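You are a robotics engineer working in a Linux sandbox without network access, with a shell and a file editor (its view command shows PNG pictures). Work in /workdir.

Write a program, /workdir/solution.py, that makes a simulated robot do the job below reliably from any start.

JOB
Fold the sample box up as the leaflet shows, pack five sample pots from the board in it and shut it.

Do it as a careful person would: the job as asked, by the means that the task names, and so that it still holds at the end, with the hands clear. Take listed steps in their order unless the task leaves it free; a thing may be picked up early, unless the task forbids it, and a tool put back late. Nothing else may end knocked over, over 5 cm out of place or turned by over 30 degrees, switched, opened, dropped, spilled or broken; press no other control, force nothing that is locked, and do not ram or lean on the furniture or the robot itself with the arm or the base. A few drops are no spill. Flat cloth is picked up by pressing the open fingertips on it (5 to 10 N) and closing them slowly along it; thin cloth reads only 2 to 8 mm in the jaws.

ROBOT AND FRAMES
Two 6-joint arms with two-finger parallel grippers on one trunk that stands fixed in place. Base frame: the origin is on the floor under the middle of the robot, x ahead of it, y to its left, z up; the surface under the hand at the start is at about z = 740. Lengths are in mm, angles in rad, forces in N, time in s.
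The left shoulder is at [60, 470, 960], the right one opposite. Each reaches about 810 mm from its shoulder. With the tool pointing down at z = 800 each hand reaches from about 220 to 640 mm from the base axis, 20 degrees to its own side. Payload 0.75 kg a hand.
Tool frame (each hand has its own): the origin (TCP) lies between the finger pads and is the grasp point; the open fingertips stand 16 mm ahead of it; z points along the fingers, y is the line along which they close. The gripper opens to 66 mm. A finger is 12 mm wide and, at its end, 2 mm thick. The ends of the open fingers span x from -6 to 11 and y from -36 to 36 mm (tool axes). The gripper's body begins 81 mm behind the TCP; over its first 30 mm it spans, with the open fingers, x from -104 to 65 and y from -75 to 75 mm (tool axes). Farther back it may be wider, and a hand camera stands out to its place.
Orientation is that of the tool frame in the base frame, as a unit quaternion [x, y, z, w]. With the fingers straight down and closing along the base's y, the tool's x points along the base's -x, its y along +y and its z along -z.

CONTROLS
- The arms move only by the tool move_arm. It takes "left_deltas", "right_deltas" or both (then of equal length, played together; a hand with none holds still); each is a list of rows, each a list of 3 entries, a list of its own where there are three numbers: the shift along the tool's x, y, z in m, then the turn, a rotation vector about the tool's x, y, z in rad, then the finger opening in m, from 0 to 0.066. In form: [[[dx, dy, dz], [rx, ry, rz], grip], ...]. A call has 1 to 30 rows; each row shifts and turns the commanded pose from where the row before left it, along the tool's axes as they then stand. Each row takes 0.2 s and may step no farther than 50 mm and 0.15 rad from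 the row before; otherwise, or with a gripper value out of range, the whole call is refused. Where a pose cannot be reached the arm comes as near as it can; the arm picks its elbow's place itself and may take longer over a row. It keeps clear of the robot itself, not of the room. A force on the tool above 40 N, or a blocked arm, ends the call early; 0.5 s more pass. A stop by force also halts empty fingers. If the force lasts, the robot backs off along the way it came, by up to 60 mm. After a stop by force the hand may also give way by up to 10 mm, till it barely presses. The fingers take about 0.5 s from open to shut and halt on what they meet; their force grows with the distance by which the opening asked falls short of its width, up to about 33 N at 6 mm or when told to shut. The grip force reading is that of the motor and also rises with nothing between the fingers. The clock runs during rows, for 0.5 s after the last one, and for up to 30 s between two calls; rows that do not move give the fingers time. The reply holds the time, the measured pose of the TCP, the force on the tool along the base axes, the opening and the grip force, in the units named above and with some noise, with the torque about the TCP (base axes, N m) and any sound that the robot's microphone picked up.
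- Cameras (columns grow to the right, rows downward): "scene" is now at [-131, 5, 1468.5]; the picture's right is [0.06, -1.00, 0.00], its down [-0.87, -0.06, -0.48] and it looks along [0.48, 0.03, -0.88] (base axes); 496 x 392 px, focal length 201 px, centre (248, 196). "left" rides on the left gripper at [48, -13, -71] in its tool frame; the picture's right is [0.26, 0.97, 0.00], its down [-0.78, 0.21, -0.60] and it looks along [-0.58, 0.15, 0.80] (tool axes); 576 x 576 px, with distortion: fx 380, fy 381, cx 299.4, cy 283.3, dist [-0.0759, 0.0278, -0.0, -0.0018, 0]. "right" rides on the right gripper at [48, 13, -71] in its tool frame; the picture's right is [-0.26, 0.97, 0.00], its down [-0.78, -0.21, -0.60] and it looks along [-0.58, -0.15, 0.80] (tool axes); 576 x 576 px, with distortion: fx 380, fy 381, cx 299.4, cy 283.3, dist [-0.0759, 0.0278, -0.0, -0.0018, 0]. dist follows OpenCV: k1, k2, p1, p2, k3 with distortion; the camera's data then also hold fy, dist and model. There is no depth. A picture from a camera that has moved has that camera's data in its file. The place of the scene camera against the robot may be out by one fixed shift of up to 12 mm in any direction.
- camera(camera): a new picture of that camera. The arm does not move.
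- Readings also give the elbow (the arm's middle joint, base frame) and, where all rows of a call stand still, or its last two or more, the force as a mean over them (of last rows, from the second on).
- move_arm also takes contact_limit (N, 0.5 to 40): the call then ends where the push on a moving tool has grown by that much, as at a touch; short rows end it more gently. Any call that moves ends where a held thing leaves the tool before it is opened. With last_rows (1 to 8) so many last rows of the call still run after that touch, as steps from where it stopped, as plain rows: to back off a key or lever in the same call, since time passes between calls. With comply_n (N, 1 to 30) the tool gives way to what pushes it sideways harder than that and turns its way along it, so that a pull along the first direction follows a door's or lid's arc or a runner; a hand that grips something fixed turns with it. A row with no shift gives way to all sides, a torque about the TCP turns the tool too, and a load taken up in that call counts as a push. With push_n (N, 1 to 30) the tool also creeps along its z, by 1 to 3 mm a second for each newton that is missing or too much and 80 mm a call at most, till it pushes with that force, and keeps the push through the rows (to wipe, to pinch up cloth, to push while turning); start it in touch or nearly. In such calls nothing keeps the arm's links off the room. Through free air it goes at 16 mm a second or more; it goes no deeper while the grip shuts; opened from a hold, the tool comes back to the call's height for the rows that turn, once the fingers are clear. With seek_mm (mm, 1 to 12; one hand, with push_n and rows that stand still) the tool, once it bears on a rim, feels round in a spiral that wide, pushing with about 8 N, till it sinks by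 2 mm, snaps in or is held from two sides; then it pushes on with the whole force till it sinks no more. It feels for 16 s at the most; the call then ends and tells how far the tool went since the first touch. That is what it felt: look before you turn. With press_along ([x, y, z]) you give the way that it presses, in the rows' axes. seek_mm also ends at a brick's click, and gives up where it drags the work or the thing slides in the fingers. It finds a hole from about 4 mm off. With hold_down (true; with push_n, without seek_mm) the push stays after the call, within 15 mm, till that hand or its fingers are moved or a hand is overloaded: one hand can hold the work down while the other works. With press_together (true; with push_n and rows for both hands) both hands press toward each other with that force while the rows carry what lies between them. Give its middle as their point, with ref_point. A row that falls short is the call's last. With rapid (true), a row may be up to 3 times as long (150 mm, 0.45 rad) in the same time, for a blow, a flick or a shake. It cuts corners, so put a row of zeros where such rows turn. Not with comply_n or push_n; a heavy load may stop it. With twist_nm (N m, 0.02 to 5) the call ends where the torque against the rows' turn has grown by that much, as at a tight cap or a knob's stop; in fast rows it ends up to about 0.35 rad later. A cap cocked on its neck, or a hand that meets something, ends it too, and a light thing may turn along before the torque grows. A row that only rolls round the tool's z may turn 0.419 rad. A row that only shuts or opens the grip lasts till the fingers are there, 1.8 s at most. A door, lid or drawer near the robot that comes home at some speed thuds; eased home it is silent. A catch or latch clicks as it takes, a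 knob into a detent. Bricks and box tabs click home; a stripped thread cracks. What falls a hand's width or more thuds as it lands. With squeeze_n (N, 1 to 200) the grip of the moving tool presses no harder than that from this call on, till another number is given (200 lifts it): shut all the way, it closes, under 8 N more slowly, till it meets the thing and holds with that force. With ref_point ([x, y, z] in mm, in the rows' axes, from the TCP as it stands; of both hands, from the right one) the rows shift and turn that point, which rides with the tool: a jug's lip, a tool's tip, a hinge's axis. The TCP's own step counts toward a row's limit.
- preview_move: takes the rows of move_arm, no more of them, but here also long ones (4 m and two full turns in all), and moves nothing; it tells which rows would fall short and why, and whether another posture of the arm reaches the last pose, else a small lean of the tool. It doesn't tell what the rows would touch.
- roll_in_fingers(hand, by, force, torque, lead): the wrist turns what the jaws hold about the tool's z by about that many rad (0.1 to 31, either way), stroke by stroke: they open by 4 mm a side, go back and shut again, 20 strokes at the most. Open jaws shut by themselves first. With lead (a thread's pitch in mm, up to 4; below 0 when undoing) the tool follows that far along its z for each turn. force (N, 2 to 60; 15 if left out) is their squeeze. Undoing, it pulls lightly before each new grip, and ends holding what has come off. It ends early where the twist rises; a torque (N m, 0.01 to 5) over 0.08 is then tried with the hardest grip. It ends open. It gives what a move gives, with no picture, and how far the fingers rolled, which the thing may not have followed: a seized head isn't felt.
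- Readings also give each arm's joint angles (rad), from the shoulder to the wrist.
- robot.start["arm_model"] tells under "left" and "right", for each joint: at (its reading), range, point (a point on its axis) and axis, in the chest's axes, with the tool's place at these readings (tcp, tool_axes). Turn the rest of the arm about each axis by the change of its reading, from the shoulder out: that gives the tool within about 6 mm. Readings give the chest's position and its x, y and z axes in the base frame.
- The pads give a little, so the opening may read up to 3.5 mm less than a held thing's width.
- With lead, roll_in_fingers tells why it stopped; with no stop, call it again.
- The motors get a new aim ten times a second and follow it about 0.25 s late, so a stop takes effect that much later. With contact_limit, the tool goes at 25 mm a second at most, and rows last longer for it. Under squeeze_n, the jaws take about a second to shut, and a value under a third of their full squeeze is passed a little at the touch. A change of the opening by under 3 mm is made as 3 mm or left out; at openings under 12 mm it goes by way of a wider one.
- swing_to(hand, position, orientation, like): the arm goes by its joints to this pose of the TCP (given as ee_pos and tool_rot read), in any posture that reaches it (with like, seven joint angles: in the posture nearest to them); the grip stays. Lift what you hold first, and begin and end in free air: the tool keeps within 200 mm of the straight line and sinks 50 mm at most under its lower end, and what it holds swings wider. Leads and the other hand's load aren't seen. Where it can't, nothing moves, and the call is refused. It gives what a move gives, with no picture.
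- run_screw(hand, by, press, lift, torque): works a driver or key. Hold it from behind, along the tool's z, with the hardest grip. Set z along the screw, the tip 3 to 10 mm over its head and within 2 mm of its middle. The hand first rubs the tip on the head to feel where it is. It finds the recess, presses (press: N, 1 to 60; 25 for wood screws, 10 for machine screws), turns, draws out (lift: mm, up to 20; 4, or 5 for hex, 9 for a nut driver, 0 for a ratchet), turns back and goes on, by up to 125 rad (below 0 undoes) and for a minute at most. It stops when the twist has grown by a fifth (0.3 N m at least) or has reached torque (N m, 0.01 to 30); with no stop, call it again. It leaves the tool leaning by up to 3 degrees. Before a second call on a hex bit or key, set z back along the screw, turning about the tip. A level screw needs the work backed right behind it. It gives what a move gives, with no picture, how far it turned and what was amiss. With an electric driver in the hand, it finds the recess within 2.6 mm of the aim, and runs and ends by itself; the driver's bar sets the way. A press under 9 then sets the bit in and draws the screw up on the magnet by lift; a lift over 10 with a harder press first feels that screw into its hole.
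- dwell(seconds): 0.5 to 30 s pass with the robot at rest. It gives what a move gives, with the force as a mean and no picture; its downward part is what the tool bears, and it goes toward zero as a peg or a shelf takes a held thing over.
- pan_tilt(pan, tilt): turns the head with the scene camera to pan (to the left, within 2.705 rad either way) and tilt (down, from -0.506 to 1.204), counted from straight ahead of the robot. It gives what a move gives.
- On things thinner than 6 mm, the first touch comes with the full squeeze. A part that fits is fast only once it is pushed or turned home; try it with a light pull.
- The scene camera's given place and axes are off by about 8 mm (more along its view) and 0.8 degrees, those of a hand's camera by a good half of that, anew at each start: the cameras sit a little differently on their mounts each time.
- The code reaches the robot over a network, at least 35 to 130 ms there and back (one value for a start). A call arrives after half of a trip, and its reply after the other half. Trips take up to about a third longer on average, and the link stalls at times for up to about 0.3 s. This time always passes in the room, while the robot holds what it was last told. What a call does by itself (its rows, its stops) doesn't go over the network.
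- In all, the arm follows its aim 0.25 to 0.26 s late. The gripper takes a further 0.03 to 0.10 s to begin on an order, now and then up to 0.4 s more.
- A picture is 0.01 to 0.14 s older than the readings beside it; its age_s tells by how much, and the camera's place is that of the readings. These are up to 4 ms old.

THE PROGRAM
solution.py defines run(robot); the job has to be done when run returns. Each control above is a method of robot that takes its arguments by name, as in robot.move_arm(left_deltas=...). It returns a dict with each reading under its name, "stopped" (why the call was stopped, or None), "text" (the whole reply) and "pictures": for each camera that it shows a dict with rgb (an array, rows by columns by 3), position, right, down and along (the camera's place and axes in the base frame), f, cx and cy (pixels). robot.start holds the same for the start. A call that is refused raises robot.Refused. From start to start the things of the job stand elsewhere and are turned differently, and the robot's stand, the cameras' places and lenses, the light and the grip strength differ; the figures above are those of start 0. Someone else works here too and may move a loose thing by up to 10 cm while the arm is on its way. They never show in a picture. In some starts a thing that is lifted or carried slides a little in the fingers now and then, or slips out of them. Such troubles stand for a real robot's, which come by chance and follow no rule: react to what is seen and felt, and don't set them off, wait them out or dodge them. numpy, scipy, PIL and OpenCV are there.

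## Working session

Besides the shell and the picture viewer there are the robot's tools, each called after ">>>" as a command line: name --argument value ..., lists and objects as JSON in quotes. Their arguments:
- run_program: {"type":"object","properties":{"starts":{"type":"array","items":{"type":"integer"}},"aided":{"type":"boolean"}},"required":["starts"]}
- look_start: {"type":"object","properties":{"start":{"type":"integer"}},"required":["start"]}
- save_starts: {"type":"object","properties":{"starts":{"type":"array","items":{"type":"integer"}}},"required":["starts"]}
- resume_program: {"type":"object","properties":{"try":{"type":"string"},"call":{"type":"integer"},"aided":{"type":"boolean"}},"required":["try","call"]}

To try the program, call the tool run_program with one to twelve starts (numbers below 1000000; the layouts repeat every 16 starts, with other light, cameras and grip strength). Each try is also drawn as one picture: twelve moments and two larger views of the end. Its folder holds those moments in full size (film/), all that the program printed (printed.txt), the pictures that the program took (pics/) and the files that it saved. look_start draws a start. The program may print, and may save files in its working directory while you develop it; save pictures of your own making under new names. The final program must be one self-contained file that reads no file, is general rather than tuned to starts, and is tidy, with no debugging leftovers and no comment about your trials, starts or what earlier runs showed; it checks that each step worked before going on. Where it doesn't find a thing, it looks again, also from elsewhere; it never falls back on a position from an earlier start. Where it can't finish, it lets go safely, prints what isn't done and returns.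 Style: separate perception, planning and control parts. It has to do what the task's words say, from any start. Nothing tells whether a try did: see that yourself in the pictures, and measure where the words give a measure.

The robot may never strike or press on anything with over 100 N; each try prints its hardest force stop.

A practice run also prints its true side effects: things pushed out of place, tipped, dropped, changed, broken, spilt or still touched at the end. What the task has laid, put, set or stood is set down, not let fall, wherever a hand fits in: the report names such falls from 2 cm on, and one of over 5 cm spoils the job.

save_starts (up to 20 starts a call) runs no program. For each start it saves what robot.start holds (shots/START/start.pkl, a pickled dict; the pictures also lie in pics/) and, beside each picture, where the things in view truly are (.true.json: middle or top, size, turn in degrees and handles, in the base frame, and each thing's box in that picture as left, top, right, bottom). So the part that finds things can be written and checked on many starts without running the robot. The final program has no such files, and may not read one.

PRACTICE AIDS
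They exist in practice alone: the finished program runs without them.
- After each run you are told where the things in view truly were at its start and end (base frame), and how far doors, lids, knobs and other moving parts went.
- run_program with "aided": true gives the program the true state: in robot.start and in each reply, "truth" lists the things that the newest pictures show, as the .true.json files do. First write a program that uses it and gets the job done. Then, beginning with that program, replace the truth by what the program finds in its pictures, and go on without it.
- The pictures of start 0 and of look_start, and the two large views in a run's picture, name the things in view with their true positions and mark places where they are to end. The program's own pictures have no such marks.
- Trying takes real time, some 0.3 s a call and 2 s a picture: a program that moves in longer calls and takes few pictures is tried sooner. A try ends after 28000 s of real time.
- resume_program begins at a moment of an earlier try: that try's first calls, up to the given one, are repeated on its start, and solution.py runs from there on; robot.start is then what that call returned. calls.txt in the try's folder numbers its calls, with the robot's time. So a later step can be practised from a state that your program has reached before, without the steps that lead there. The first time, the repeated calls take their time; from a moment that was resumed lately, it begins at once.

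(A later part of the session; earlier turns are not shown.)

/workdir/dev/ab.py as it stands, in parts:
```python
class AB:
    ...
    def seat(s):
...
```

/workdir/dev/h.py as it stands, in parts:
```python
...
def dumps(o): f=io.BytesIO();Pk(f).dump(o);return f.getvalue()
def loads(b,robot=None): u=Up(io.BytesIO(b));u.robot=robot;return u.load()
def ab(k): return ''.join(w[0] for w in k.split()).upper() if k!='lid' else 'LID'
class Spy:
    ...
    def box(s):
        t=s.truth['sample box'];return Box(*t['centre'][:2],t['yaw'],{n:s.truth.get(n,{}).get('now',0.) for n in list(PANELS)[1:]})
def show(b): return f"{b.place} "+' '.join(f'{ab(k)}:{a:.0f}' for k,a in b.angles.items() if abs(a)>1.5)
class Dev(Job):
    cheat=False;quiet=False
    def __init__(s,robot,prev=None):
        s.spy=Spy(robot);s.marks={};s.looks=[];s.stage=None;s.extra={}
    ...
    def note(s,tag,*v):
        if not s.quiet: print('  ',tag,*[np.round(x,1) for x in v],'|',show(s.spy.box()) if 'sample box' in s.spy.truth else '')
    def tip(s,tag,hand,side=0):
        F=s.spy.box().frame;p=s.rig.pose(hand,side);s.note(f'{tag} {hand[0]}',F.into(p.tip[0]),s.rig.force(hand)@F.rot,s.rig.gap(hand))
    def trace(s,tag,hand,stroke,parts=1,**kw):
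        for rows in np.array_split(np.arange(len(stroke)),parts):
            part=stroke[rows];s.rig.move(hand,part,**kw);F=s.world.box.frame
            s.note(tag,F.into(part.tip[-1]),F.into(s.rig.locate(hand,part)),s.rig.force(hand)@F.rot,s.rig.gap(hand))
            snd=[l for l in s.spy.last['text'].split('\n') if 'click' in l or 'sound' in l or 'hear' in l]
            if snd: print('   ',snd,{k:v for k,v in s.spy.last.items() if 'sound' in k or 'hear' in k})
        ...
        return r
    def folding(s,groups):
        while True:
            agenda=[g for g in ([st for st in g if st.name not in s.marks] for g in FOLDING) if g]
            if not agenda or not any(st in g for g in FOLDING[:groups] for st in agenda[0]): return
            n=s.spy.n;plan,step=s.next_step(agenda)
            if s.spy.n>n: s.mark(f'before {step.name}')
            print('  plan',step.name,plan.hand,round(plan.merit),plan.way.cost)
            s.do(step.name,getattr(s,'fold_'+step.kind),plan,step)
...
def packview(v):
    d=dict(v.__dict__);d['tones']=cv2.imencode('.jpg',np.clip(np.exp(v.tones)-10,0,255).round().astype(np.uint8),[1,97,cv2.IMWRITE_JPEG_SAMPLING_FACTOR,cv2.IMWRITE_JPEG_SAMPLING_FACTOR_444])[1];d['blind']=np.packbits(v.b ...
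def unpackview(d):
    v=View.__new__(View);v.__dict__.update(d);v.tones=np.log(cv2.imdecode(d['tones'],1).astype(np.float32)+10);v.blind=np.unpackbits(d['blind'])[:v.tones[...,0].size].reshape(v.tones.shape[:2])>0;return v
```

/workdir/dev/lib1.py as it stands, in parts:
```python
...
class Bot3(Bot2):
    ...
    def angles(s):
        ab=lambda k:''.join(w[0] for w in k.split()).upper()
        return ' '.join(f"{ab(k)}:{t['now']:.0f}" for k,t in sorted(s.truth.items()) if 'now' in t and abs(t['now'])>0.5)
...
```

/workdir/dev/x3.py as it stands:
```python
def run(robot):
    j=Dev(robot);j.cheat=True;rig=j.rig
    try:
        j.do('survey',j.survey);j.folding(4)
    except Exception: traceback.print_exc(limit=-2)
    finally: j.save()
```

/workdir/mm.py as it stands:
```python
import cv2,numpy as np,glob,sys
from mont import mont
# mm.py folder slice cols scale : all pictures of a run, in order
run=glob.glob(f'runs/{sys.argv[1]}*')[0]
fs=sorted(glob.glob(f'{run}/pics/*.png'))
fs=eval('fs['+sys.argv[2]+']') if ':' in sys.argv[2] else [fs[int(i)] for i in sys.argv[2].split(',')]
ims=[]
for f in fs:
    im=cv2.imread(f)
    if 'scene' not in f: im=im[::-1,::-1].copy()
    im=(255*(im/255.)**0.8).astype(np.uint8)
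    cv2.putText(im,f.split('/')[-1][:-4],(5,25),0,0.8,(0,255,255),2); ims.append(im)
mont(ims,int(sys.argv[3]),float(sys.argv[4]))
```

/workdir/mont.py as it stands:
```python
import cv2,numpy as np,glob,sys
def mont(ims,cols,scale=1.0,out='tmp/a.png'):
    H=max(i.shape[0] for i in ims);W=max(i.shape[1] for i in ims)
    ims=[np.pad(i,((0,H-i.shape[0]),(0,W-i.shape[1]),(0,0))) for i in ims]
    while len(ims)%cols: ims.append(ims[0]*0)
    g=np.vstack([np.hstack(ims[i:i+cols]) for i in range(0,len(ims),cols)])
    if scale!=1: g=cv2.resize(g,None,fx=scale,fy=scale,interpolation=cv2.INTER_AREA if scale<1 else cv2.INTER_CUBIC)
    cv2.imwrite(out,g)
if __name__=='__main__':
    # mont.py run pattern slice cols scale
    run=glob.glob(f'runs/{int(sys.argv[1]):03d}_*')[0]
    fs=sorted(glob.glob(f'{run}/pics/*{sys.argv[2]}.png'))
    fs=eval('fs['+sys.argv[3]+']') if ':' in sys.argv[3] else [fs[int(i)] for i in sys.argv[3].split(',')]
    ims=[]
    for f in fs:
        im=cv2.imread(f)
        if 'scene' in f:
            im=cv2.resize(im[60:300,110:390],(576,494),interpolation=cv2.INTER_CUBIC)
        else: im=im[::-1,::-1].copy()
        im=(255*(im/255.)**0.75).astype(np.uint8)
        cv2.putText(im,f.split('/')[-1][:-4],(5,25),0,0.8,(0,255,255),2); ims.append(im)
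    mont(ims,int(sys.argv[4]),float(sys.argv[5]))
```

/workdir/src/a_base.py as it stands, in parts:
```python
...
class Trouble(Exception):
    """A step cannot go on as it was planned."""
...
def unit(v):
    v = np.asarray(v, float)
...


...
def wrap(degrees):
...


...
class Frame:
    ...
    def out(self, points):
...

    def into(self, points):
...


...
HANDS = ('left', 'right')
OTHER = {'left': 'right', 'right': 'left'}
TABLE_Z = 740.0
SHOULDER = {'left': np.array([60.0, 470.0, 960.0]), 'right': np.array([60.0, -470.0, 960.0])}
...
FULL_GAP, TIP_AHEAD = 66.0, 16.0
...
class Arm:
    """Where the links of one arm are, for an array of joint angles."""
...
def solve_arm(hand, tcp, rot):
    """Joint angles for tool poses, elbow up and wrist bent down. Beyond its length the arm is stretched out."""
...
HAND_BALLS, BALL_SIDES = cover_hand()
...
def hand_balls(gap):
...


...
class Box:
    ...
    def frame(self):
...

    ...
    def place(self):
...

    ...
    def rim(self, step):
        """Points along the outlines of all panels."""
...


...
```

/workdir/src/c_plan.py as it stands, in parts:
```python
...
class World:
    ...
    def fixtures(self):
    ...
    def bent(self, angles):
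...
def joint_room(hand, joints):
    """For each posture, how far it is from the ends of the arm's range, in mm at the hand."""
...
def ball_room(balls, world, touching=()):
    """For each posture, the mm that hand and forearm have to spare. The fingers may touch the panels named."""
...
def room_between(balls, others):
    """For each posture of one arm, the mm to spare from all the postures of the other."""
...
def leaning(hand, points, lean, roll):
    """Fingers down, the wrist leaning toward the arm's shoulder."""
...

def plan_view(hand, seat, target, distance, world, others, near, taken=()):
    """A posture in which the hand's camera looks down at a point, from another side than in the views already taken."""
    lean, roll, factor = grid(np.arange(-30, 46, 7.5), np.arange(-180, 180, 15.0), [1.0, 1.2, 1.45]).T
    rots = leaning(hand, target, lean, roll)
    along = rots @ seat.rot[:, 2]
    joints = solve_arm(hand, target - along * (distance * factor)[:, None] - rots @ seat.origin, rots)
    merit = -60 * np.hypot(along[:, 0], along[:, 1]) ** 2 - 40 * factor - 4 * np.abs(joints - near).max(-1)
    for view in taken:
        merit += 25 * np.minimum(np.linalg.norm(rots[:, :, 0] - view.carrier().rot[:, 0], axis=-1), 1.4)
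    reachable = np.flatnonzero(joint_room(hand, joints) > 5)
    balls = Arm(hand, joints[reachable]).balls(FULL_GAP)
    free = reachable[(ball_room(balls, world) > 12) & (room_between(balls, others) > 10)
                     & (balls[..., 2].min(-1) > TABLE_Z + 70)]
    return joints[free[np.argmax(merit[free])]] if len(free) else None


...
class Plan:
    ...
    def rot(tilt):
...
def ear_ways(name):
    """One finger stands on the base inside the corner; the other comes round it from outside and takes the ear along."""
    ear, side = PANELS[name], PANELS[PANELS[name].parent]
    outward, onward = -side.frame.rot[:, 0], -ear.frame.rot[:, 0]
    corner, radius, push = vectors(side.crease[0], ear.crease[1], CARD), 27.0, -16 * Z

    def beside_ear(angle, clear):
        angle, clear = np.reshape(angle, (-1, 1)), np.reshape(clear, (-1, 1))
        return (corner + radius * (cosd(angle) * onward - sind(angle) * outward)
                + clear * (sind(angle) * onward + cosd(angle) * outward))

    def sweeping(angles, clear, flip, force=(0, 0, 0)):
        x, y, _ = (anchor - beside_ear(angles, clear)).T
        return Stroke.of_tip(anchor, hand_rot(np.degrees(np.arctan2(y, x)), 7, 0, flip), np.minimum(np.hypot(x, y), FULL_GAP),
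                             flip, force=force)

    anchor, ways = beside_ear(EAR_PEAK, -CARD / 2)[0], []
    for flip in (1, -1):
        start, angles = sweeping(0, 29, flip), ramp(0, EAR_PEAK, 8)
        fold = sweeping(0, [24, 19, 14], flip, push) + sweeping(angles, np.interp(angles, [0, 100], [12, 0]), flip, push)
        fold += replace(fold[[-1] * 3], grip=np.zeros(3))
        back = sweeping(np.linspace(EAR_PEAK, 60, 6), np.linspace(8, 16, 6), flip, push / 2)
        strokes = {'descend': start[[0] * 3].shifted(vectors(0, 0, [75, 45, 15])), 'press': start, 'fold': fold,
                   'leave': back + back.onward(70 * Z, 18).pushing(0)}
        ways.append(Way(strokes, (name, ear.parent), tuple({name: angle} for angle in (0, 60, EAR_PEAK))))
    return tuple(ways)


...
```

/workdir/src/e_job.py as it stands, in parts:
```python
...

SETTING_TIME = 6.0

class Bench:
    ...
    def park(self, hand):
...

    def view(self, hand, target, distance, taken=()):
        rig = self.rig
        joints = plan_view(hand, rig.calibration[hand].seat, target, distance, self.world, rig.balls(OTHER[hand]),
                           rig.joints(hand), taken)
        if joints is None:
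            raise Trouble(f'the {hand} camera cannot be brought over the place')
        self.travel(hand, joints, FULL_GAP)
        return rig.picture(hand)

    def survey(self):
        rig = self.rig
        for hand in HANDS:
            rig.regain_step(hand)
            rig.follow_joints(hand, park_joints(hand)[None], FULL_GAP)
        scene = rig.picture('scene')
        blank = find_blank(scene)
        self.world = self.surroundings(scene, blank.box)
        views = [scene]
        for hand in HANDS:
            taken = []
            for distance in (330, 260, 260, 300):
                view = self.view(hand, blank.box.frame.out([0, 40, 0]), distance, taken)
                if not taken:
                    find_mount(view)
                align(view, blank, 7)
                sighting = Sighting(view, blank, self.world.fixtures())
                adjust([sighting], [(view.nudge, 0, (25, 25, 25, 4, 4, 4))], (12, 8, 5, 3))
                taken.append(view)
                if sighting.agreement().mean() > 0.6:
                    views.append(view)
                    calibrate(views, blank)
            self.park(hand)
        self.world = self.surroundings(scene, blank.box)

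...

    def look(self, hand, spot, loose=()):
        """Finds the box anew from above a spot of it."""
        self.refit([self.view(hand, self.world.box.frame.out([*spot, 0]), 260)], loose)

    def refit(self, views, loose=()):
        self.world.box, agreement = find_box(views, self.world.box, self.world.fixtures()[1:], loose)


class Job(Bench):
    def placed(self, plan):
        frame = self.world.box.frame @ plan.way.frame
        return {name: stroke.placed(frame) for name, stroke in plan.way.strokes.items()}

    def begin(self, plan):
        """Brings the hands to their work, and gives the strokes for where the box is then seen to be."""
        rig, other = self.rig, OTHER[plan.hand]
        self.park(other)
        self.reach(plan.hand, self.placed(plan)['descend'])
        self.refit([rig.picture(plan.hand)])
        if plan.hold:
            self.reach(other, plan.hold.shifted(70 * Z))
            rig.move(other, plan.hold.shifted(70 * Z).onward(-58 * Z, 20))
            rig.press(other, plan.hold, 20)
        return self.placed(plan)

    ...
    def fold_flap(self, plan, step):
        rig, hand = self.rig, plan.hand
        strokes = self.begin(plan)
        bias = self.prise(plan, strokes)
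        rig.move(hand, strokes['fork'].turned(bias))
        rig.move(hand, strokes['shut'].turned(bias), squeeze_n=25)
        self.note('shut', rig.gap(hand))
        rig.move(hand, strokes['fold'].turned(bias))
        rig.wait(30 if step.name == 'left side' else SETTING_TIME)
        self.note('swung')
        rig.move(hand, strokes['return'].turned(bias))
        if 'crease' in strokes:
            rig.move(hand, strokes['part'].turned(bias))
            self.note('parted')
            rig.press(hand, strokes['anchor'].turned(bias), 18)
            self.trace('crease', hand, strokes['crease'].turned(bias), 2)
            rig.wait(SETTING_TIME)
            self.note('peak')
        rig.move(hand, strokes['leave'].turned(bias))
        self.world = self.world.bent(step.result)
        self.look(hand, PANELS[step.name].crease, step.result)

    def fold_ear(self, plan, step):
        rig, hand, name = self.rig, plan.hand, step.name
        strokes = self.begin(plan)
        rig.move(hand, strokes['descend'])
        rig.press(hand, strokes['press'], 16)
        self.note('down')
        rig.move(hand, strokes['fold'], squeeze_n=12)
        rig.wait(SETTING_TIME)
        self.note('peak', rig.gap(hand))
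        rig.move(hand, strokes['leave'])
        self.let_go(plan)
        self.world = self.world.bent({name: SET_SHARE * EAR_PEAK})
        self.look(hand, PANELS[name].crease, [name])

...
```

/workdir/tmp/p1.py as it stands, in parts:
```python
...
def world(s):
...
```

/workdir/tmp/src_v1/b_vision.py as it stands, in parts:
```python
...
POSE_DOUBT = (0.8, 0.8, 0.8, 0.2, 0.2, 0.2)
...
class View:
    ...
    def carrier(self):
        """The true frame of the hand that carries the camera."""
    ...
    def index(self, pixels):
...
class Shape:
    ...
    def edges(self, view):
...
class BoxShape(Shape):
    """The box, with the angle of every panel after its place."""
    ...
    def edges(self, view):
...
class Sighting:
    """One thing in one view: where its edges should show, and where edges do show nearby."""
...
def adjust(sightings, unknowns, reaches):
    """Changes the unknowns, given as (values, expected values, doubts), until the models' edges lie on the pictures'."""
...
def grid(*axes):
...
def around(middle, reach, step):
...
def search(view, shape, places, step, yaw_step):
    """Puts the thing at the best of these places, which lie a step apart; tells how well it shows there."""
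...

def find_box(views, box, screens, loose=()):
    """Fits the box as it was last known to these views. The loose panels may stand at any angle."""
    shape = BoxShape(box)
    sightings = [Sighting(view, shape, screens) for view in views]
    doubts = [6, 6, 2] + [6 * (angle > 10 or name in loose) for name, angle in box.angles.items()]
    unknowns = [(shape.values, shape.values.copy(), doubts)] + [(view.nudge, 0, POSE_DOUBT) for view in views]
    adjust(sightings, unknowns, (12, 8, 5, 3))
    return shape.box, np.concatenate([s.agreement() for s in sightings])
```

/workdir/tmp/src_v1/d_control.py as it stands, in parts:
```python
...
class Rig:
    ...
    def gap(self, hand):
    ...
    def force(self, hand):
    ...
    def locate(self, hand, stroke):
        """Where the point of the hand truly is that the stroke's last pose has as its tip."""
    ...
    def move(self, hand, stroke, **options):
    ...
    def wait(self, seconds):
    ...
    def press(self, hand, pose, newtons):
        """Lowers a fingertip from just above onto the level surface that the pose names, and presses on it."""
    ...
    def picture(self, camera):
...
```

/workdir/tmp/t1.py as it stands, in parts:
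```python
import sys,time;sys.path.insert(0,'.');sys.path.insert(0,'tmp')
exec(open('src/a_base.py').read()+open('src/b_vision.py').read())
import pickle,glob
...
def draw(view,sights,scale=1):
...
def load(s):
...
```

```bash
cd /workdir && sed -e 's/RS:7. RFE:[67]. RBE:[67]. //; s/ LS:7. LFE:[67]. LBE:[67].//' runs/035*/printed.txt | head -75 | cut -c1-120
```

```text
== survey call 35 t 99 [404. 277. -96.] 
  plan left side left 20 0.0
   fit 38 l [-4.8  2.6  0.2] 
   seat -2.0 | [404. 277. -96.] 
   rock 54.7 53.4 | [404. 277. -96.] LS:22
   eased | [405. 276. -97.] LS:6
   rock 51.5 45.8 | [405. 277. -97.] LS:46
   eased | [405. 275. -97.] LS:21
   shut 2.6 | [406. 270. -96.] LS:55
   swung | [408. 274. -96.] LS:129
   fit 63 l [-3.6  4.3  0.6] 
== left side call 63 t 182 [407. 274. -96.] LS:75
  plan right side left 15 0.0
   fit 66 l [-0.5  1.8 -0.1] 
   seat -1.5 | [407. 274. -96.] LS:75
   rock 55.0 40.6 | [407. 274. -96.] RS:6 LS:75
   eased | [408. 278. -96.] RS:6 LS:75
   rock 51.5 45.4 | [408. 278. -96.] RS:42 LS:75
   eased | [408. 280. -97.] RS:18 LS:75
   shut 2.6 | [409. 281. -96.] RS:54 LS:75
   swung | [410. 272. -97.] RS:129 LS:75
   fit 92 l [-2.2  1.7  0.2] 
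== right side call 92 t 236 [409. 273. -96.] RS:75 LS:75
  plan right front ear left 20 0.0
   fit 95 l [-1.7  1.6  0. ] 
   down | [409. 273. -96.] RS:75 LS:75
   peak 2.6 | [ 435.  256. -112.] RS:79 RFE:109 LS:75
   fit 103 l [-29.8  23.5  15.8] RS:-4 RFE:-8
== right front ear call 103 t 262 [ 438.  253. -111.] RS:75 RFE:62 LS:75
  plan right back ear left 20 0.0
   fit 106 l [-32.9  22.9  15.8] 
   down | [ 438.  253. -111.] RS:75 RFE:62 LS:75
   peak 0.0 | [ 441.  252. -111.] RS:75 RFE:62 LS:75
   fit 114 l [-26.1  25.7  16.1] 
== right back ear call 114 t 291 [ 435.  249. -111.] RS:75 RFE:61 LS:75
  plan left front ear left 20 0.0
   fit 119 l [-25.3  23.1  15.4] LS:-4
   down | [ 435.  249. -111.] RS:75 RFE:61 LS:75
   peak 0.0 | [ 432.  250. -110.] RS:75 RFE:61 LS:75
   fit 127 l [-32.2  21.   13.4] LFE:+3
== left front ear call 127 t 329 [ 439.  251. -111.] RS:75 RFE:61 LS:75
  plan left back ear left 20 0.0
   fit 131 l [-32.8  17.6  14.2] 
   down | [ 439.  251. -111.] RS:75 RFE:61 LS:75
   peak 24.3 | [ 370.  341. -176.] RS:75 RFE:61 LS:92
   fit 139 l [ 30.2 -74.3  80.7] 
== left back ear call 139 t 362 [ 375.  343. -178.] RS:75 RFE:61 LS:76
   station [ 345.2  493.7 -162.3] | [ 375.  343. -178.] RS:75 RFE:61 LS:76
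   fit 142 l [ 29.9 -72.2  80.6] 
   held 0.0 | [ 375.  343. -178.] RS:75 RFE:61 LS:76
   fit 149 l [-31.5 151.4  15.8] LS:-4
== before inner wall call 149 t 386 [ 375.  343. -178.] RS:75 RFE:61 LS:76
  plan inner wall left 14 0.0
   fit 152 l [-30.9 149.5  15.5] 
   seat 1.0 | [ 375.  343. -178.] RS:75 RFE:61 LS:76
   rock 43.2 39.0 | [ 375.  343. -178.] RS:75 RFE:61 LS:76
   eased | [ 375.  343. -178.] RS:75 RFE:61 LS:76
   rock 37.8 37.1 | [ 375.  343. -178.] RS:75 RFE:61 LS:76
   eased | [ 375.  343. -178.] RS:75 RFE:61 LS:76
   shut 0.0 | [ 375.  343. -178.] RS:75 RFE:61 LS:76
   swung | [ 375.  343. -178.] RS:75 RFE:61 LS:76
   parted | [ 375.  343. -178.] RS:75 RFE:61 LS:76
   crease [  0.  -86.1   3. ] [  0.4 -85.8   3.8] [ 5.8  1.4 25.7] 39.0 | [ 375.  343. -178.] RS:75 RFE:61 LS:76
   crease [  0.  -86.1   3. ] [  0.7 -88.    3.5] [-1.7 -3.3 13.4] 20.5 | [ 375.  343. -178.] RS:75 RFE:61 LS:76
   peak | [ 375.  343. -178.] RS:75 RFE:61 LS:76
   fit 188 l [-32.6 145.9  15.2] RS:+5
== inner wall call 188 t 465 [ 375.  343. -178.] RS:75 RFE:61 LS:76
  plan front wall left 20 0.0
   fit 191 l [-29.9 145.8  15.5] 
   STOP 193 move_arm stopped in row 6 (left hand): the force on the tool passed its limit at 49 N (the readings are from
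Traceback (most recent call last):
  File "solution.py", line 1538, in press
    self.move(hand, pose[[0] * 3].shifted(vectors(0, 0, [6, 3, 0])) + pose.pushing(-newtons / 2 * Z)
    ~~~~~~~~~^^^^^^^^^^^^^^^^^^^^^^^^^^^^^^^^^^^^^^^^^^^^^^^^^^^^^^^^^^^^^^^^^^^^^^^^^^^^^^^^^^^^^^^
```

```bash
cd /workdir && ls runs/035*/pics | tr '\n' ' ' | cut -c1-600; python mm.py 035 "0,9,10,12,13,14,15,21" 4 0.7; cat shots/*/pics/*scene.true.json 2>/dev/null | python -c "
import sys,re,collections
print(collections.Counter(re.findall(r'\"name\": \"([^\"]*)\"',sys.stdin.read())))"
```

```text
000_left.json 000_left.png 000_right.json 000_right.png 000_scene.json 000_scene.png 007_scene.json 007_scene.png 011_left.json 011_left.png 016_left.json 016_left.png 020_left.json 020_left.png 024_left.json 024_left.png 031_right.json 031_right.png 035_right.json 035_right.png 039_right.json 039_right.png 043_right.json 043_right.png 050_left.json 050_left.png 080_left.json 080_left.png 084_left.json 084_left.png 114_left.json 114_left.png 117_left.json 117_left.png 127_left.json 127_left.png 130_left.json 130_left.png 140_left.json 140_left.png 146_left.json 146_left.png 155_left.json 155_l
Counter({'sample pot': 80, 'sample box': 16, 'sample box inside': 16, 'sample box front wall': 16, 'sample box right side': 16, 'sample box back wall': 15, 'sample box left side': 13, 'sample box right front ear': 13, 'board': 12, 'sample box right back ear': 11, 'sample box inner wall': 10, 'sample box wall top': 10, 'sample box left front ear': 9, 'sample box right lid wing': 8, 'sample box left back ear': 5, 'sample box lid': 5, 'sample box left lid wing': 1})
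```

View /workdir/tmp/a.png

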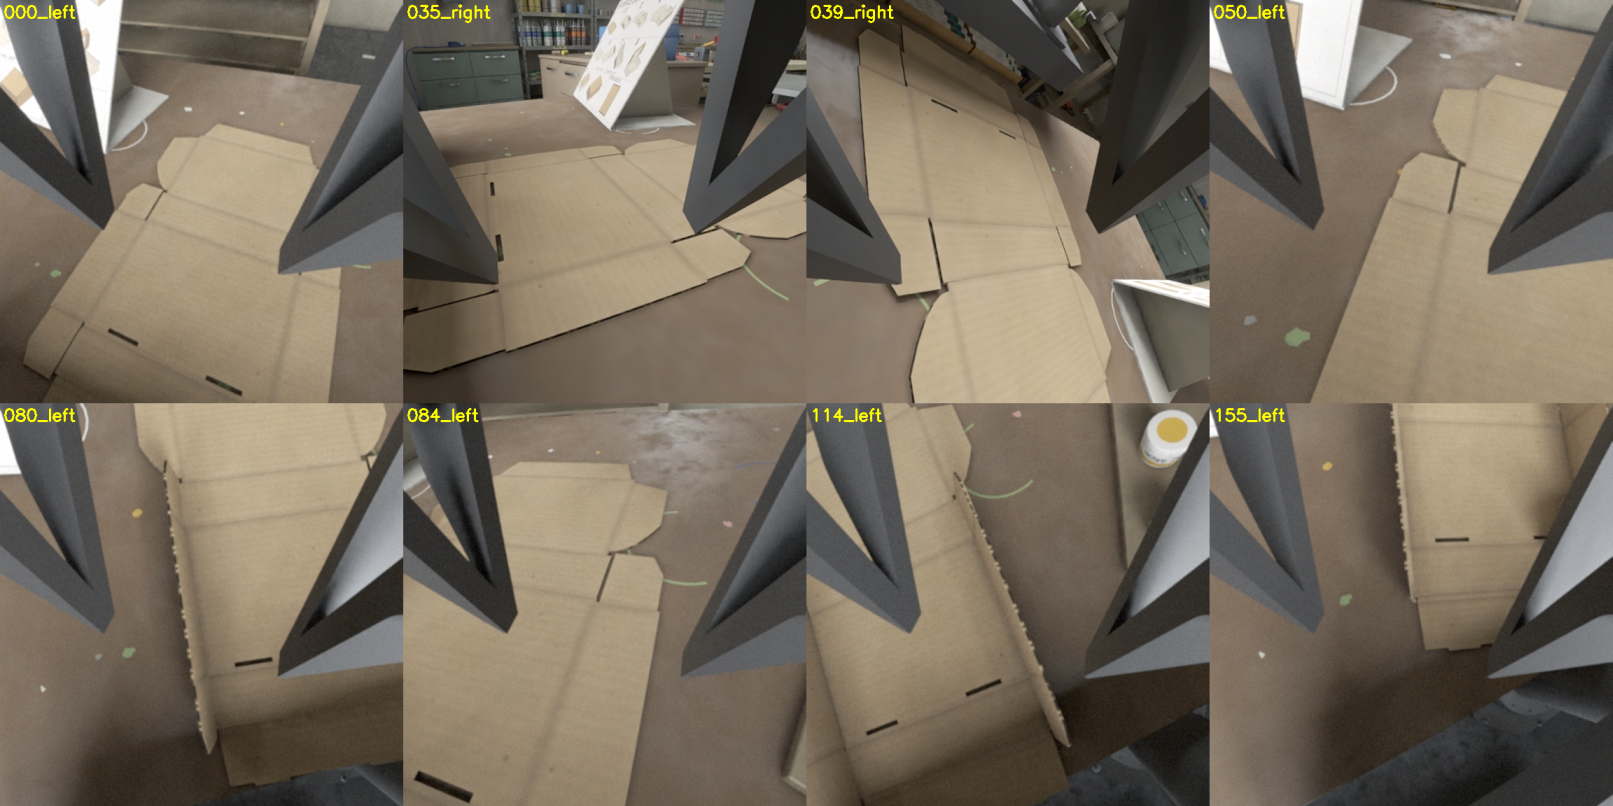

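```bash
cd /workdir && python - <<'E'
s=open('src/b_vision.py').read()
a=s.index("def find_box(")
s=s[:a]+'''def fit_box(views, box, screens, reaches=(12, 8, 5, 3)):
    """Fits a box that is nearly right to these views; tells what share of its edges they bear out, and how many points."""
    shape = BoxShape(box)
    sightings = [Sighting(view, shape, screens) for view in views]
    doubts = [6, 6, 2] + [4 * (angle > 10) for angle in box.angles.values()]
    unknowns = [(shape.values, shape.values.copy(), doubts)] + [(view.nudge, 0, POSE_DOUBT) for view in views]
    adjust(sightings, unknowns, reaches)
    agreement = np.concatenate([s.agreement() for s in sightings])
    sure = np.concatenate([s.edges.tone.any(-1) for s in sightings])
    return shape.box, agreement, sure


def find_box(view, box, screens, reach, sweep):
    """Looks for the box, in the shape that it is held to have, within so many mm and degrees of its last place."""
    shape = BoxShape(box)
    step = np.linalg.norm(view.frame().origin - box.frame.origin) / 60
    yaw_step = step / 2.5
    search(view, shape, grid(around(box.x, reach, step), around(box.y, reach, step), around(box.yaw, sweep, yaw_step)), step, yaw_step)
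    return fit_box([view], shape.box, screens, (6, 4, 3))
'''
open('src/b_vision.py','w').write(s)
E
cat > tmp/l1.py <<'E'
import sys,time;sys.path.insert(0,'.')
exec(''.join(open(f).read() for f in ('src/a_base.py','src/b_vision.py','src/c_plan.py','src/d_control.py','src/e_job.py','dev/h.py')))
from mont import mont
exec('def draw'+open('tmp/t1.py').read().split('def draw')[1].split('def load')[0])
def looks(r): return [loads(b) for b in pickle.load(open(glob.glob(f'runs/{r:03d}_*/looks.pkl')[0],'rb'))]
if __name__=='__main__':
  ims=[]
  for r in eval(sys.argv[1]):
    for L in looks(r):
        v=unpackview(L['views'][0]);T=L['truth'];w=L['world'];t=time.time()
        d0=w.box.place-T.place;d0[2]=wrap(d0[2])
        if abs(d0).max()>60: continue
        b,a,sure=find_box(v,w.box.bent(T.angles),w.fixtures()[1:],54,24);d=b.place-T.place;d[2]=wrap(d[2])
        print(r,L['n'],d0,d,sure.sum(),f'{a[sure].mean():.2f}',(~sure).sum(),f'{a[~sure].mean() if (~sure).any() else 0:.2f} {time.time()-t:.1f}s')
        if abs(d).max()>7: ims.append(draw(v,[Sighting(v,BoxShape(b))]))
  if ims: mont(ims[:8],4,.7)
E
python tmp/l1.py "[32,34,35]" 2>&1 | grep -v Warn
```

```text
32 79 [-2.2 -2.5  0.5] [-2.2 -1.3 -0.2] 178 0.99 0 0.00 2.0s
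32 104 [-3.1  0.7 -0.2] [-1.8 -0.8 -0.5] 113 0.79 201 0.83 1.3s
32 107 [-1.9 -0.7 -0.5] [ 2.9 34.2  1.9] 44 0.35 120 0.52 2.5s
32 115 [-4.9 -3.7 -0.8] [-1.5 -2.2 -0.6] 73 0.93 131 0.67 1.1s
32 119 [-1.6 -2.3 -0.6] [-2.4 -1.2 -0.9] 44 0.78 127 0.68 1.7s
32 127 [-19.4   8.9   8.1] [-2.4 -0.1  0.2] 91 0.79 127 0.79 1.0s
32 131 [-4.8  2.1  1.5] [-27.8  32.7  -0.4] 28 0.34 145 0.49 1.9s
32 139 [ 2.2 -6.3  0. ] [-0.7 -3.3  0.4] 73 0.85 153 0.86 1.0s
32 142 [-0.8 -3.3  0.4] [-4.2 -4.9  0.2] 81 0.95 59 0.73 1.7s
32 150 [-0.4 -2.2  0.6] [-2.3 -1.1 -0.9] 99 0.90 157 0.74 1.1s
32 153 [-2.3 -1.1 -0.8] [-2.8 -3.1  0. ] 58 1.00 92 0.77 1.4s
32 160 [-5. -4.  0.] [-1.8 -3.   0.1] 121 0.98 240 0.77 1.3s
34 38 [-2.5  2.  -0. ] [-4.5  2.7  0.2] 130 0.96 0 0.00 1.5s
34 64 [-6.1 51.7 -2.8] [-3.5  2.3  1. ] 73 0.63 144 0.66 1.4s
34 67 [-4.3 48.7 -3.2] [-0.5  0.4  0.6] 152 0.99 2 1.00 1.8s
34 98 [-6.9 34.4 -0.3] [-1.4  2.6  0.6] 179 0.96 79 0.79 1.0s
34 101 [-6.7 31.6  0.2] [-0.6  0.2  0.4] 174 0.96 0 0.00 1.6s
34 109 [-14.4  37.5   0.9] [-1.9  1.2  0.2] 187 0.90 47 0.86 0.9s
34 112 [-14.3  35.9  -0.1] [-2.1  1.6 -0.1] 116 0.92 21 0.99 1.6s
34 120 [-1.2 38.1  0.2] [-1.6  1.2 -0. ] 151 0.98 48 0.78 0.9s
34 123 [ 1.4 37.2 -0.5] [-8.3 38.2 -0.4] 33 0.57 144 0.47 1.7s
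34 131 [ 3.9 33.7 -0.4] [-1.   4.1  0.7] 70 0.98 89 0.99 1.0s
34 136 [ 2.  41.  -2.2] [-2.9  2.1  0.4] 69 0.94 49 0.86 1.7s
35 38 [-2.7  2.2 -0. ] [-4.9  2.6  0.2] 130 0.98 0 0.00 1.5s
35 63 [-7.8  5.6  0.2] [-3.1  4.4  0.7] 102 0.79 133 0.50 1.0s
35 66 [-3.6  4.3  0.6] [-0.4  1.8 -0.1] 171 0.98 0 0.00 1.5s
35 92 [-2.5  2.8 -0.1] [-2.3  1.6  0.2] 107 0.93 185 0.64 1.2s
35 95 [-2.2  1.7  0.2] [-1.7  1.6  0. ] 66 0.62 143 0.77 2.0s
35 103 [-30.7  21.6  15. ] [-2.2  1.9  0.5] 113 0.89 118 0.80 1.2s
35 106 [-29.8  23.5  15.8] [-2.5  3.7 -0.1] 84 0.76 93 0.67 2.1s
35 114 [-29.9  26.9  15.8] [-1.3  2.4  0.1] 109 0.81 200 0.67 1.1s
35 119 [-26.1  25.7  16.1] [-3.4  1.7  0.3] 84 0.88 40 0.99 1.9s
35 127 [-29.3  21.1  15.4] [-1.8  8.9  0.9] 58 0.69 113 0.74 0.8s
35 131 [-32.2  21.   13.4] [-78.5  46.3   0.4] 44 0.46 119 0.55 1.5s
```

```bash
cd /workdir && python - <<'E'
s=open('src/b_vision.py').read()
s=s.replace('''    """Fits a box that is nearly right to these views; tells what share of its edges they bear out, and how many points."""''','''    """Fits a box that is nearly right to these views, and tells how well they bear it out, from 0 to 1."""''')
s=s.replace('''    sure = np.concatenate([s.edges.tone.any(-1) for s in sightings])
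    return shape.box, agreement, sure
''','''    weights = 1 + np.concatenate([s.edges.tone.any(-1) for s in sightings])
    return shape.box, (weights * agreement).sum() / (weights.sum() + 20)
''')
open('src/b_vision.py','w').write(s)
s=open('src/c_plan.py').read()
a=s.index("def plan_view(");b=s.index("# =====",a)
s=s[:a]+'''def plan_view(hand, seat, points, distance, world, others, near, taken=()):
    """A posture in which the hand's camera sees most of these points, from another side than in the views already taken."""
    target = points.mean(0)
    lean, roll, factor = grid(np.arange(-30, 46, 7.5), np.arange(-180, 180, 15.0), [0.8, 1.0, 1.25]).T
    rots = leaning(hand, target, lean, roll)
    along = rots @ seat.rot[:, 2]
    tcps = target - along * (distance * factor)[:, None] - rots @ seat.origin
    joints = solve_arm(hand, tcps, rots)
    rays = unit((points - tcps[:, None]) @ rots - seat.origin)
    fingers = hand_balls(FULL_GAP)[BALL_SIDES != 0] - seat.origin
    hidden = ((fingers ** 2).sum(-1) - (rays @ fingers.T) ** 2 < (HAND_BALLS[BALL_SIDES != 0, 3] + 3) ** 2).any(-1)
    seen = ~hidden & (np.abs(rays @ seat.rot[:, :2]).max(-1) < 0.7 * rays @ seat.rot[:, 2])
    merit = (80 * seen.mean(-1) - 60 * np.hypot(along[:, 0], along[:, 1]) ** 2 - 50 * np.abs(factor - 1)
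             - 4 * np.abs(joints - near).max(-1))
    for view in taken:
        merit += 25 * np.minimum(np.linalg.norm(rots[:, :, 0] - view.carrier().rot[:, 0], axis=-1), 1.4)
    reachable = np.flatnonzero(joint_room(hand, joints) > 5)
    balls = Arm(hand, joints[reachable]).balls(FULL_GAP)
    free = reachable[(ball_room(balls, world) > 12) & (room_between(balls, others) > 10)
                     & (balls[..., 2].min(-1) > TABLE_Z + 70)]
    return joints[free[np.argmax(merit[free])]] if len(free) else None


'''+s[b:]
s=s.replace("27.0, -16 * Z","27.0, -22 * Z")
open('src/c_plan.py','w').write(s)
s=open('src/e_job.py').read()
s=s.replace("def view(self, hand, target, distance, taken=()):","def view(self, hand, points, distance, taken=()):").replace("rig.calibration[hand].seat, target,","rig.calibration[hand].seat, points,")
s=s.replace("blank.box.frame.out([0, 40, 0]), distance","blank.box.rim(50), distance")
a=s.index("    def look(");b=s.index("class Job")
s=s[:a]+'''    def look(self):
        """Finds the box anew, in the shape that it is held to have."""
        hand, taken = min(HANDS, key=lambda hand: np.linalg.norm(SHOULDER[hand] - self.world.box.frame.origin)), []
        self.park(OTHER[hand])
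        for attempt in range(4):
            if attempt % 2:
                self.park(hand)
                self.world.box, _ = self.sight(self.rig.picture('scene'), 250, 180)
            taken.append(self.view(hand, self.world.box.rim(50), 350, taken))
            box, share = self.sight(taken[-1], 54, 24)
            if share > WELL_SEEN:
                self.world.box = box
                return
        raise Trouble('the box is not to be seen as it should be')

    def sight(self, view, reach=0, sweep=0):
        screens = self.world.fixtures()[1:]
        return find_box(view, self.world.box, screens, reach, sweep) if reach else fit_box([view], self.world.box, screens)


'''+s[b:]
s=s.replace("SETTING_TIME = 6.0","SETTING_TIME, WELL_SEEN = 6.0, 0.6")
s=s.replace("        self.refit([rig.picture(plan.hand)])\n","        self.world.box, share = self.sight(rig.picture(plan.hand))\n")
import re
s=re.sub(r"self\.look\([^\n]*\)\n","self.look()\n",s)
s=s.replace("rig.wait(30 if step.name == 'left side' else SETTING_TIME)","rig.wait(SETTING_TIME)")
s=s.replace("rig.press(hand, strokes['press'], 16)","rig.press(hand, strokes['press'], 20)").replace("rig.move(hand, strokes['fold'], squeeze_n=12)","self.trace('fold', hand, strokes['fold'], 5 if 'right front' in name else 1, squeeze_n=12)")
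open('src/e_job.py','w').write(s)
s=open('dev/h.py').read()
a=s.index("    def refit(");b=s.index("    def folding")
s=s[:a]+'''    def sight(s,view,reach=0,sweep=0):
        aided='sample box' in s.spy.truth
        s.looks.append(dumps(dict(n=s.spy.n,world=s.world,reach=reach,truth=s.spy.box() if aided else None,views=[packview(view)])))
        if aided and s.cheat: s.world.box=s.world.box.bent(s.spy.box().angles)
        b,share=Job.sight(s,view,reach,sweep)
        if aided:
            t=s.spy.box();d=b.place-t.place;d[2]=wrap(d[2])
            if not s.quiet: print('   fit',s.spy.n,view.camera[0],reach,f'{share:.2f}',d,' '.join(f'{ab(k)}:{a-t.angles[k]:+.0f}' for k,a in b.angles.items() if abs(a-t.angles[k])>3))
            if s.cheat: b=b.bent(t.angles)
        return b,share
'''+s[b:]
s=s.replace('''def show(b): return f"{b.place} "+' '.join(f'{ab(k)}:{a:.0f}' for k,a in b.angles.items() if abs(a)>1.5)''','''LAST={}
def show(b):
    ch={k:a for k,a in b.angles.items() if abs(a-LAST.get(k,0))>1.5};LAST.update(ch)
    return f"{b.x:.0f},{b.y:.0f},{b.yaw:.0f} "+' '.join(f'{ab(k)}:{a:.0f}' for k,a in ch.items())''')
s=s.replace("s.note(tag,F.into(part.tip[-1]),F.into(s.rig.locate(hand,part)),s.rig.force(hand)@F.rot,s.rig.gap(hand))","s.note(tag,F.into(part.tip[-1]).round(),'err',(s.rig.locate(hand,part)-part.tip[-1])@F.rot,'F',(s.rig.force(hand)@F.rot).round(),s.rig.gap(hand))")
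s=s.replace("*[np.round(x,1) for x in v]","*[x if isinstance(x,str) else np.round(x,1) for x in v]")
open('dev/h.py','w').write(s)
E
sed -i 's/Dev(robot)/Dev(robot,35)/' dev/x3.py; ./mk.sh dev/x3.py
```

```text
(no output)
```

>>> resume_program --try "035_start7" --call 92 --aided true

```text
start 7: the program ran to its end; ended at 578 s after 146 calls; force stops 0; side effects: none; picture: runs/036_start7/film.png
truly, at the start (base frame, mm): sample box middle [404.0, 277.0, 741.0], turned -96.0 degrees; sample pot middle [378.0, 3.0, 761.0], turned -148.0 degrees; sample box inside top [405.0, 277.0, 743.0], turned -96.0 degrees; sample pot middle [453.0, -127.0, 761.0], turned -97.0 degrees; sample pot middle [453.0, -37.0, 761.0], turned -114.0 degrees; sample pot middle [528.0, -77.0, 761.0], turned -80.0 degrees; sample pot middle [378.0, -87.0, 761.0], turned -131.0 degrees; sample box front wall middle [305.0, 288.0, 741.0], turned to -0.0 degrees (shut 90.0, open 0.0); sample box wall top middle [278.0, 291.0, 741.0], turned to -0.0 degrees (shut 90.0, open 0.0); sample box right side middle [389.0, 151.0, 741.0], turned to 0.0 degrees (shut 90.0, open 0.0); sample box inner wall middle [251.0, 294.0, 741.0], turned to -0.0 degrees (shut 90.0, open 0.0); sample box right front ear middle [290.0, 163.0, 741.0], turned to -0.0 degrees (shut 90.0, open 0.0); sample box back wall middle [502.0, 266.0, 741.0], turned to -0.0 degrees (shut 90.0, open 0.0); sample box left side middle [418.0, 402.0, 741.0], turned to 0.0 degrees (shut 90.0, open 0.0); sample box left front ear middle [318.0, 413.0, 741.0], turned to -0.0 degrees (shut 90.0, open 0.0); sample box right back ear middle [487.0, 140.0, 741.0], turned to 0.0 degrees (shut 90.0, open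 0.0)
truly, at the end (base frame, mm): sample box middle [405.0, 449.0, 742.0], turned 154.0 degrees; sample pot middle [378.0, 3.0, 761.0], turned -148.0 degrees; sample box inside top [404.0, 448.0, 743.0], turned 154.0 degrees; sample pot middle [453.0, -127.0, 761.0], turned -97.0 degrees; sample pot middle [453.0, -37.0, 761.0], turned -114.0 degrees; sample pot middle [528.0, -77.0, 761.0], turned -80.0 degrees; sample pot middle [378.0, -87.0, 761.0], turned -131.0 degrees; sample box right back ear middle [295.0, 415.0, 772.0], turned to 72.6 degrees (shut 90.0, open 0.0); sample box right side middle [308.0, 497.0, 765.0], turned to 74.2 degrees (shut 90.0, open 0.0); sample box right front ear middle [368.0, 559.0, 772.0], turned to 67.0 degrees (shut 90.0, open 0.0); sample box back wall middle [361.0, 361.0, 742.0], turned to -0.0 degrees (shut 90.0, open 0.0); sample box left back ear middle [453.0, 316.0, 766.0], turned to 9.9 degrees (shut 90.0, open 0.0); sample box left side middle [501.0, 401.0, 765.0], turned to 76.1 degrees (shut 90.0, open 0.0); sample box lid middle [319.0, 277.0, 742.0], turned to 0.0 degrees (shut 90.0, open 0.0); sample box front wall middle [449.0, 538.0, 742.0], turned to 0.1 degrees (shut 90.0, open 0.0); sample box left front ear middle [539.0, 493.0, 767.0], turned to 14.1 degrees (shut 90.0, open 0.0)
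truly, parts that move: sample box front wall turns from 90 (shut) to 0 (open) degrees: -0 at the start, -3.9 to 0.3 on the way, 0.1 at the end; sample box wall top turns from 90 (shut) to 0 (open) degrees: -0 at the start, -0.3 to 10.9 on the way, -0.1 at the end; sample box right side turns from 90 (shut) to 0 (open) degrees: 0 at the start, 0 to 128.7 on the way, 74.2 at the end; sample box inner wall turns from 90 (shut) to 0 (open) degrees: -0 at the start, -0 to 10.3 on the way, 0.2 at the end; sample box right front ear turns from 90 (shut) to 0 (open) degrees: -0 at the start, -0 to 115.5 on the way, 67 at the end; sample box back wall turns from 90 (shut) to 0 (open) degrees: -0 at the start, -0.8 to 1 on the way, -0 at the end; sample box left side turns from 90 (shut) to 0 (open) degrees: 0 at the start, 0 to 129 on the way, 76.1 at the end; sample box left front ear turns from 90 (shut) to 0 (open) degrees: -0 at the start, -0 to 28.5 on the way, 14.1 at the end
-103 RFE:116
   peak 2.2 | 421,268,-103 
   fit 107 l 54 0.78 [-2.1  3.4  0.7] 
== right front ear call 107 t 265 424,265,-103 RS:74 RFE:68
  plan right back ear left 20 0.0
   fit 110 l 0 0.81 [-3.3 -1.6  1. ] RS:+6
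   down | 424,265,-103 
   fold [79. 55.  3.] err [-3.8  0.7  0.1] F [ 1.  2. 13.] 2.2 | 425,265,-103 RS:81 RBE:125
   peak 2.2 | 424,266,-103 
   fit 118 l 54 0.85 [-2.6  3.4  0.1] 
== right back ear call 118 t 294 419,264,-103 RS:74 RBE:73
  plan left front ear left 20 0.0
   fit 123 l 0 0.75 [-1.2  1.9 -0.2] RFE:-5
   down | 419,264,-103 
   fold [-79. -55.   3.] err [11.   2.2  3.9] F [ 1. -9. 34.] 43.8 | 492,301,-63 FW:-4 WT:3 LS:101 LFE:26
   peak 42.9 | 492,301,-63 LFE:28
   fit 131 l 54 0.23 [-30.  -31.2 -15.5] LFE:+4
   fit 134 s 250 0.80 [-3.4  2.1  0.8] LS:+3
   fit 137 l 54 0.86 [-1.9  1.9  0.7] 
== left front ear call 137 t 355 488,301,-63 FW:0 WT:1 LS:77 LFE:16
  plan left back ear left 20 0.0
   fit 141 l 0 0.78 [-3.   1.8  1.3] 
   down | 488,301,-63 
   fold [-79.  55.   3.] err [-5.   4.   3.2] F [ 2.  7. 16.] 39.4 | 391,349,-115 LS:97 LBE:22
   peak 38.4 | 391,349,-115 LBE:23
   fit 149 l 54 0.16 [26.2  4.3 30.3] 
   fit 152 s 250 0.79 [-2.3  1.9  0.7] 
   fit 155 l 54 0.87 [-3.3  4.   0.9] 
== left back ear call 155 t 407 404,341,-113 LS:77 LBE:10
   station [ 415.7  465.  -207.1] | 404,341,-113 
   fit 159 l 0 0.78 [-6.   3.9  1.1] 
   held 1.9 | 404,340,-112 
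   fit 166 l 54 0.89 [-4.9  6.1  0.5] RBE:-3
== before inner wall call 166 t 441 416,458,153 
  plan inner wall left 17 2.75
   fit 169 l 0 0.83 [-5.1  7.2  0.4] 
   seat -1.0 | 416,458,153 
   rock 52.2 50.2 | 416,459,153 WT:11 IW:10
   eased | 415,456,153 WT:0 IW:0
   rock 50.9 36.5 | 416,458,153 
   eased | 415,458,153 
   shut 0.0 | 412,453,153 
   swung | 412,453,153 
   parted | 412,453,153 
   crease [-22. -86.   3.] err [ 0.1 -2.8  0.8] F [-2. -1. 19.] 39.7 | 413,455,153 
   crease [-22. -86.   3.] err [ 1.4 -4.1  0.4] F [ 3. -1. 19.] 20.5 | 413,456,153 
   peak | 413,456,153 
   fit 201 l 54 0.78 [-3.3  4.7  0.5] 
== inner wall call 201 t 518 410,452,153 
  plan front wall left 18 0.0
   fit 204 l 0 0.84 [-5.3  5.6  0.1] 
   seat 1.0 | 411,452,153 
   rock 52.2 51.2 | 410,451,153 
   eased | 408,447,153 
   rock 53.4 49.0 | 408,447,153 
   eased | 406,446,153 
   rock 46.7 45.4 | 407,448,153 
   eased | 405,447,153 
   rock 42.9 38.1 | 406,450,154 
   eased | 405,449,154 
   fit 238 l 54 0.81 [-4.6  4.8 -0. ] RFE:+3
== front wall call 238 t 578 405,449,154
```

```bash
cd /workdir && head -45 runs/036*/printed.txt | cut -c1-120
```

```text
resume right side 236.0 236.0
  plan right front ear left 20 0.0
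   fit 95 l 0 0.62 [-1.6  1.4  0.1] 
   down | 409,273,-96 RS:75 LS:75
   fold [ 79. -55.   3.] err [-0.5 -2.   0.1] F [-2. -4. 27.] 51.8 | 409,273,-96 RS:92 RFE:13
   fold [ 79. -55.   3.] err [-3.9 -0.3  0.2] F [-4. -5. 26.] 41.9 | 420,270,-102 RFE:34
   fold [ 79. -55.   3.] err [-5.   1.6  0.4] F [-6. -5. 26.] 23.0 | 420,270,-102 RS:84 RFE:83
   fold [ 79. -55.   3.] err [-5.6  1.6  0. ] F [-4. -4. 25.] 5.1 | 419,270,-102 RS:77 RFE:112
   fold [ 79. -55.   3.] err [-5.7  0.9  0.3] F [-5. -4. 28.] 2.2 | 421,269,-103 RFE:116
   peak 2.2 | 421,268,-103 
   fit 107 l 54 0.78 [-2.1  3.4  0.7] 
== right front ear call 107 t 265 424,265,-103 RS:74 RFE:68
  plan right back ear left 20 0.0
   fit 110 l 0 0.81 [-3.3 -1.6  1. ] RS:+6
   down | 424,265,-103 
   fold [79. 55.  3.] err [-3.8  0.7  0.1] F [ 1.  2. 13.] 2.2 | 425,265,-103 RS:81 RBE:125
   peak 2.2 | 424,266,-103 
   fit 118 l 54 0.85 [-2.6  3.4  0.1] 
== right back ear call 118 t 294 419,264,-103 RS:74 RBE:73
  plan left front ear left 20 0.0
   fit 123 l 0 0.75 [-1.2  1.9 -0.2] RFE:-5
   down | 419,264,-103 
   fold [-79. -55.   3.] err [11.   2.2  3.9] F [ 1. -9. 34.] 43.8 | 492,301,-63 FW:-4 WT:3 LS:101 LFE:26
   peak 42.9 | 492,301,-63 LFE:28
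   fit 131 l 54 0.23 [-30.  -31.2 -15.5] LFE:+4
   fit 134 s 250 0.80 [-3.4  2.1  0.8] LS:+3
   fit 137 l 54 0.86 [-1.9  1.9  0.7] 
== left front ear call 137 t 355 488,301,-63 FW:0 WT:1 LS:77 LFE:16
  plan left back ear left 20 0.0
   fit 141 l 0 0.78 [-3.   1.8  1.3] 
   down | 488,301,-63 
   fold [-79.  55.   3.] err [-5.   4.   3.2] F [ 2.  7. 16.] 39.4 | 391,349,-115 LS:97 LBE:22
   peak 38.4 | 391,349,-115 LBE:23
   fit 149 l 54 0.16 [26.2  4.3 30.3] 
   fit 152 s 250 0.79 [-2.3  1.9  0.7] 
   fit 155 l 54 0.87 [-3.3  4.   0.9] 
== left back ear call 155 t 407 404,341,-113 LS:77 LBE:10
   station [ 415.7  465.  -207.1] | 404,341,-113 
   fit 159 l 0 0.78 [-6.   3.9  1.1] 
   held 1.9 | 404,340,-112 
   fit 166 l 54 0.89 [-4.9  6.1  0.5] RBE:-3
== before inner wall call 166 t 441 416,458,153 
  plan inner wall left 17 2.75
   fit 169 l 0 0.83 [-5.1  7.2  0.4] 
   seat -1.0 | 416,458,153 
```

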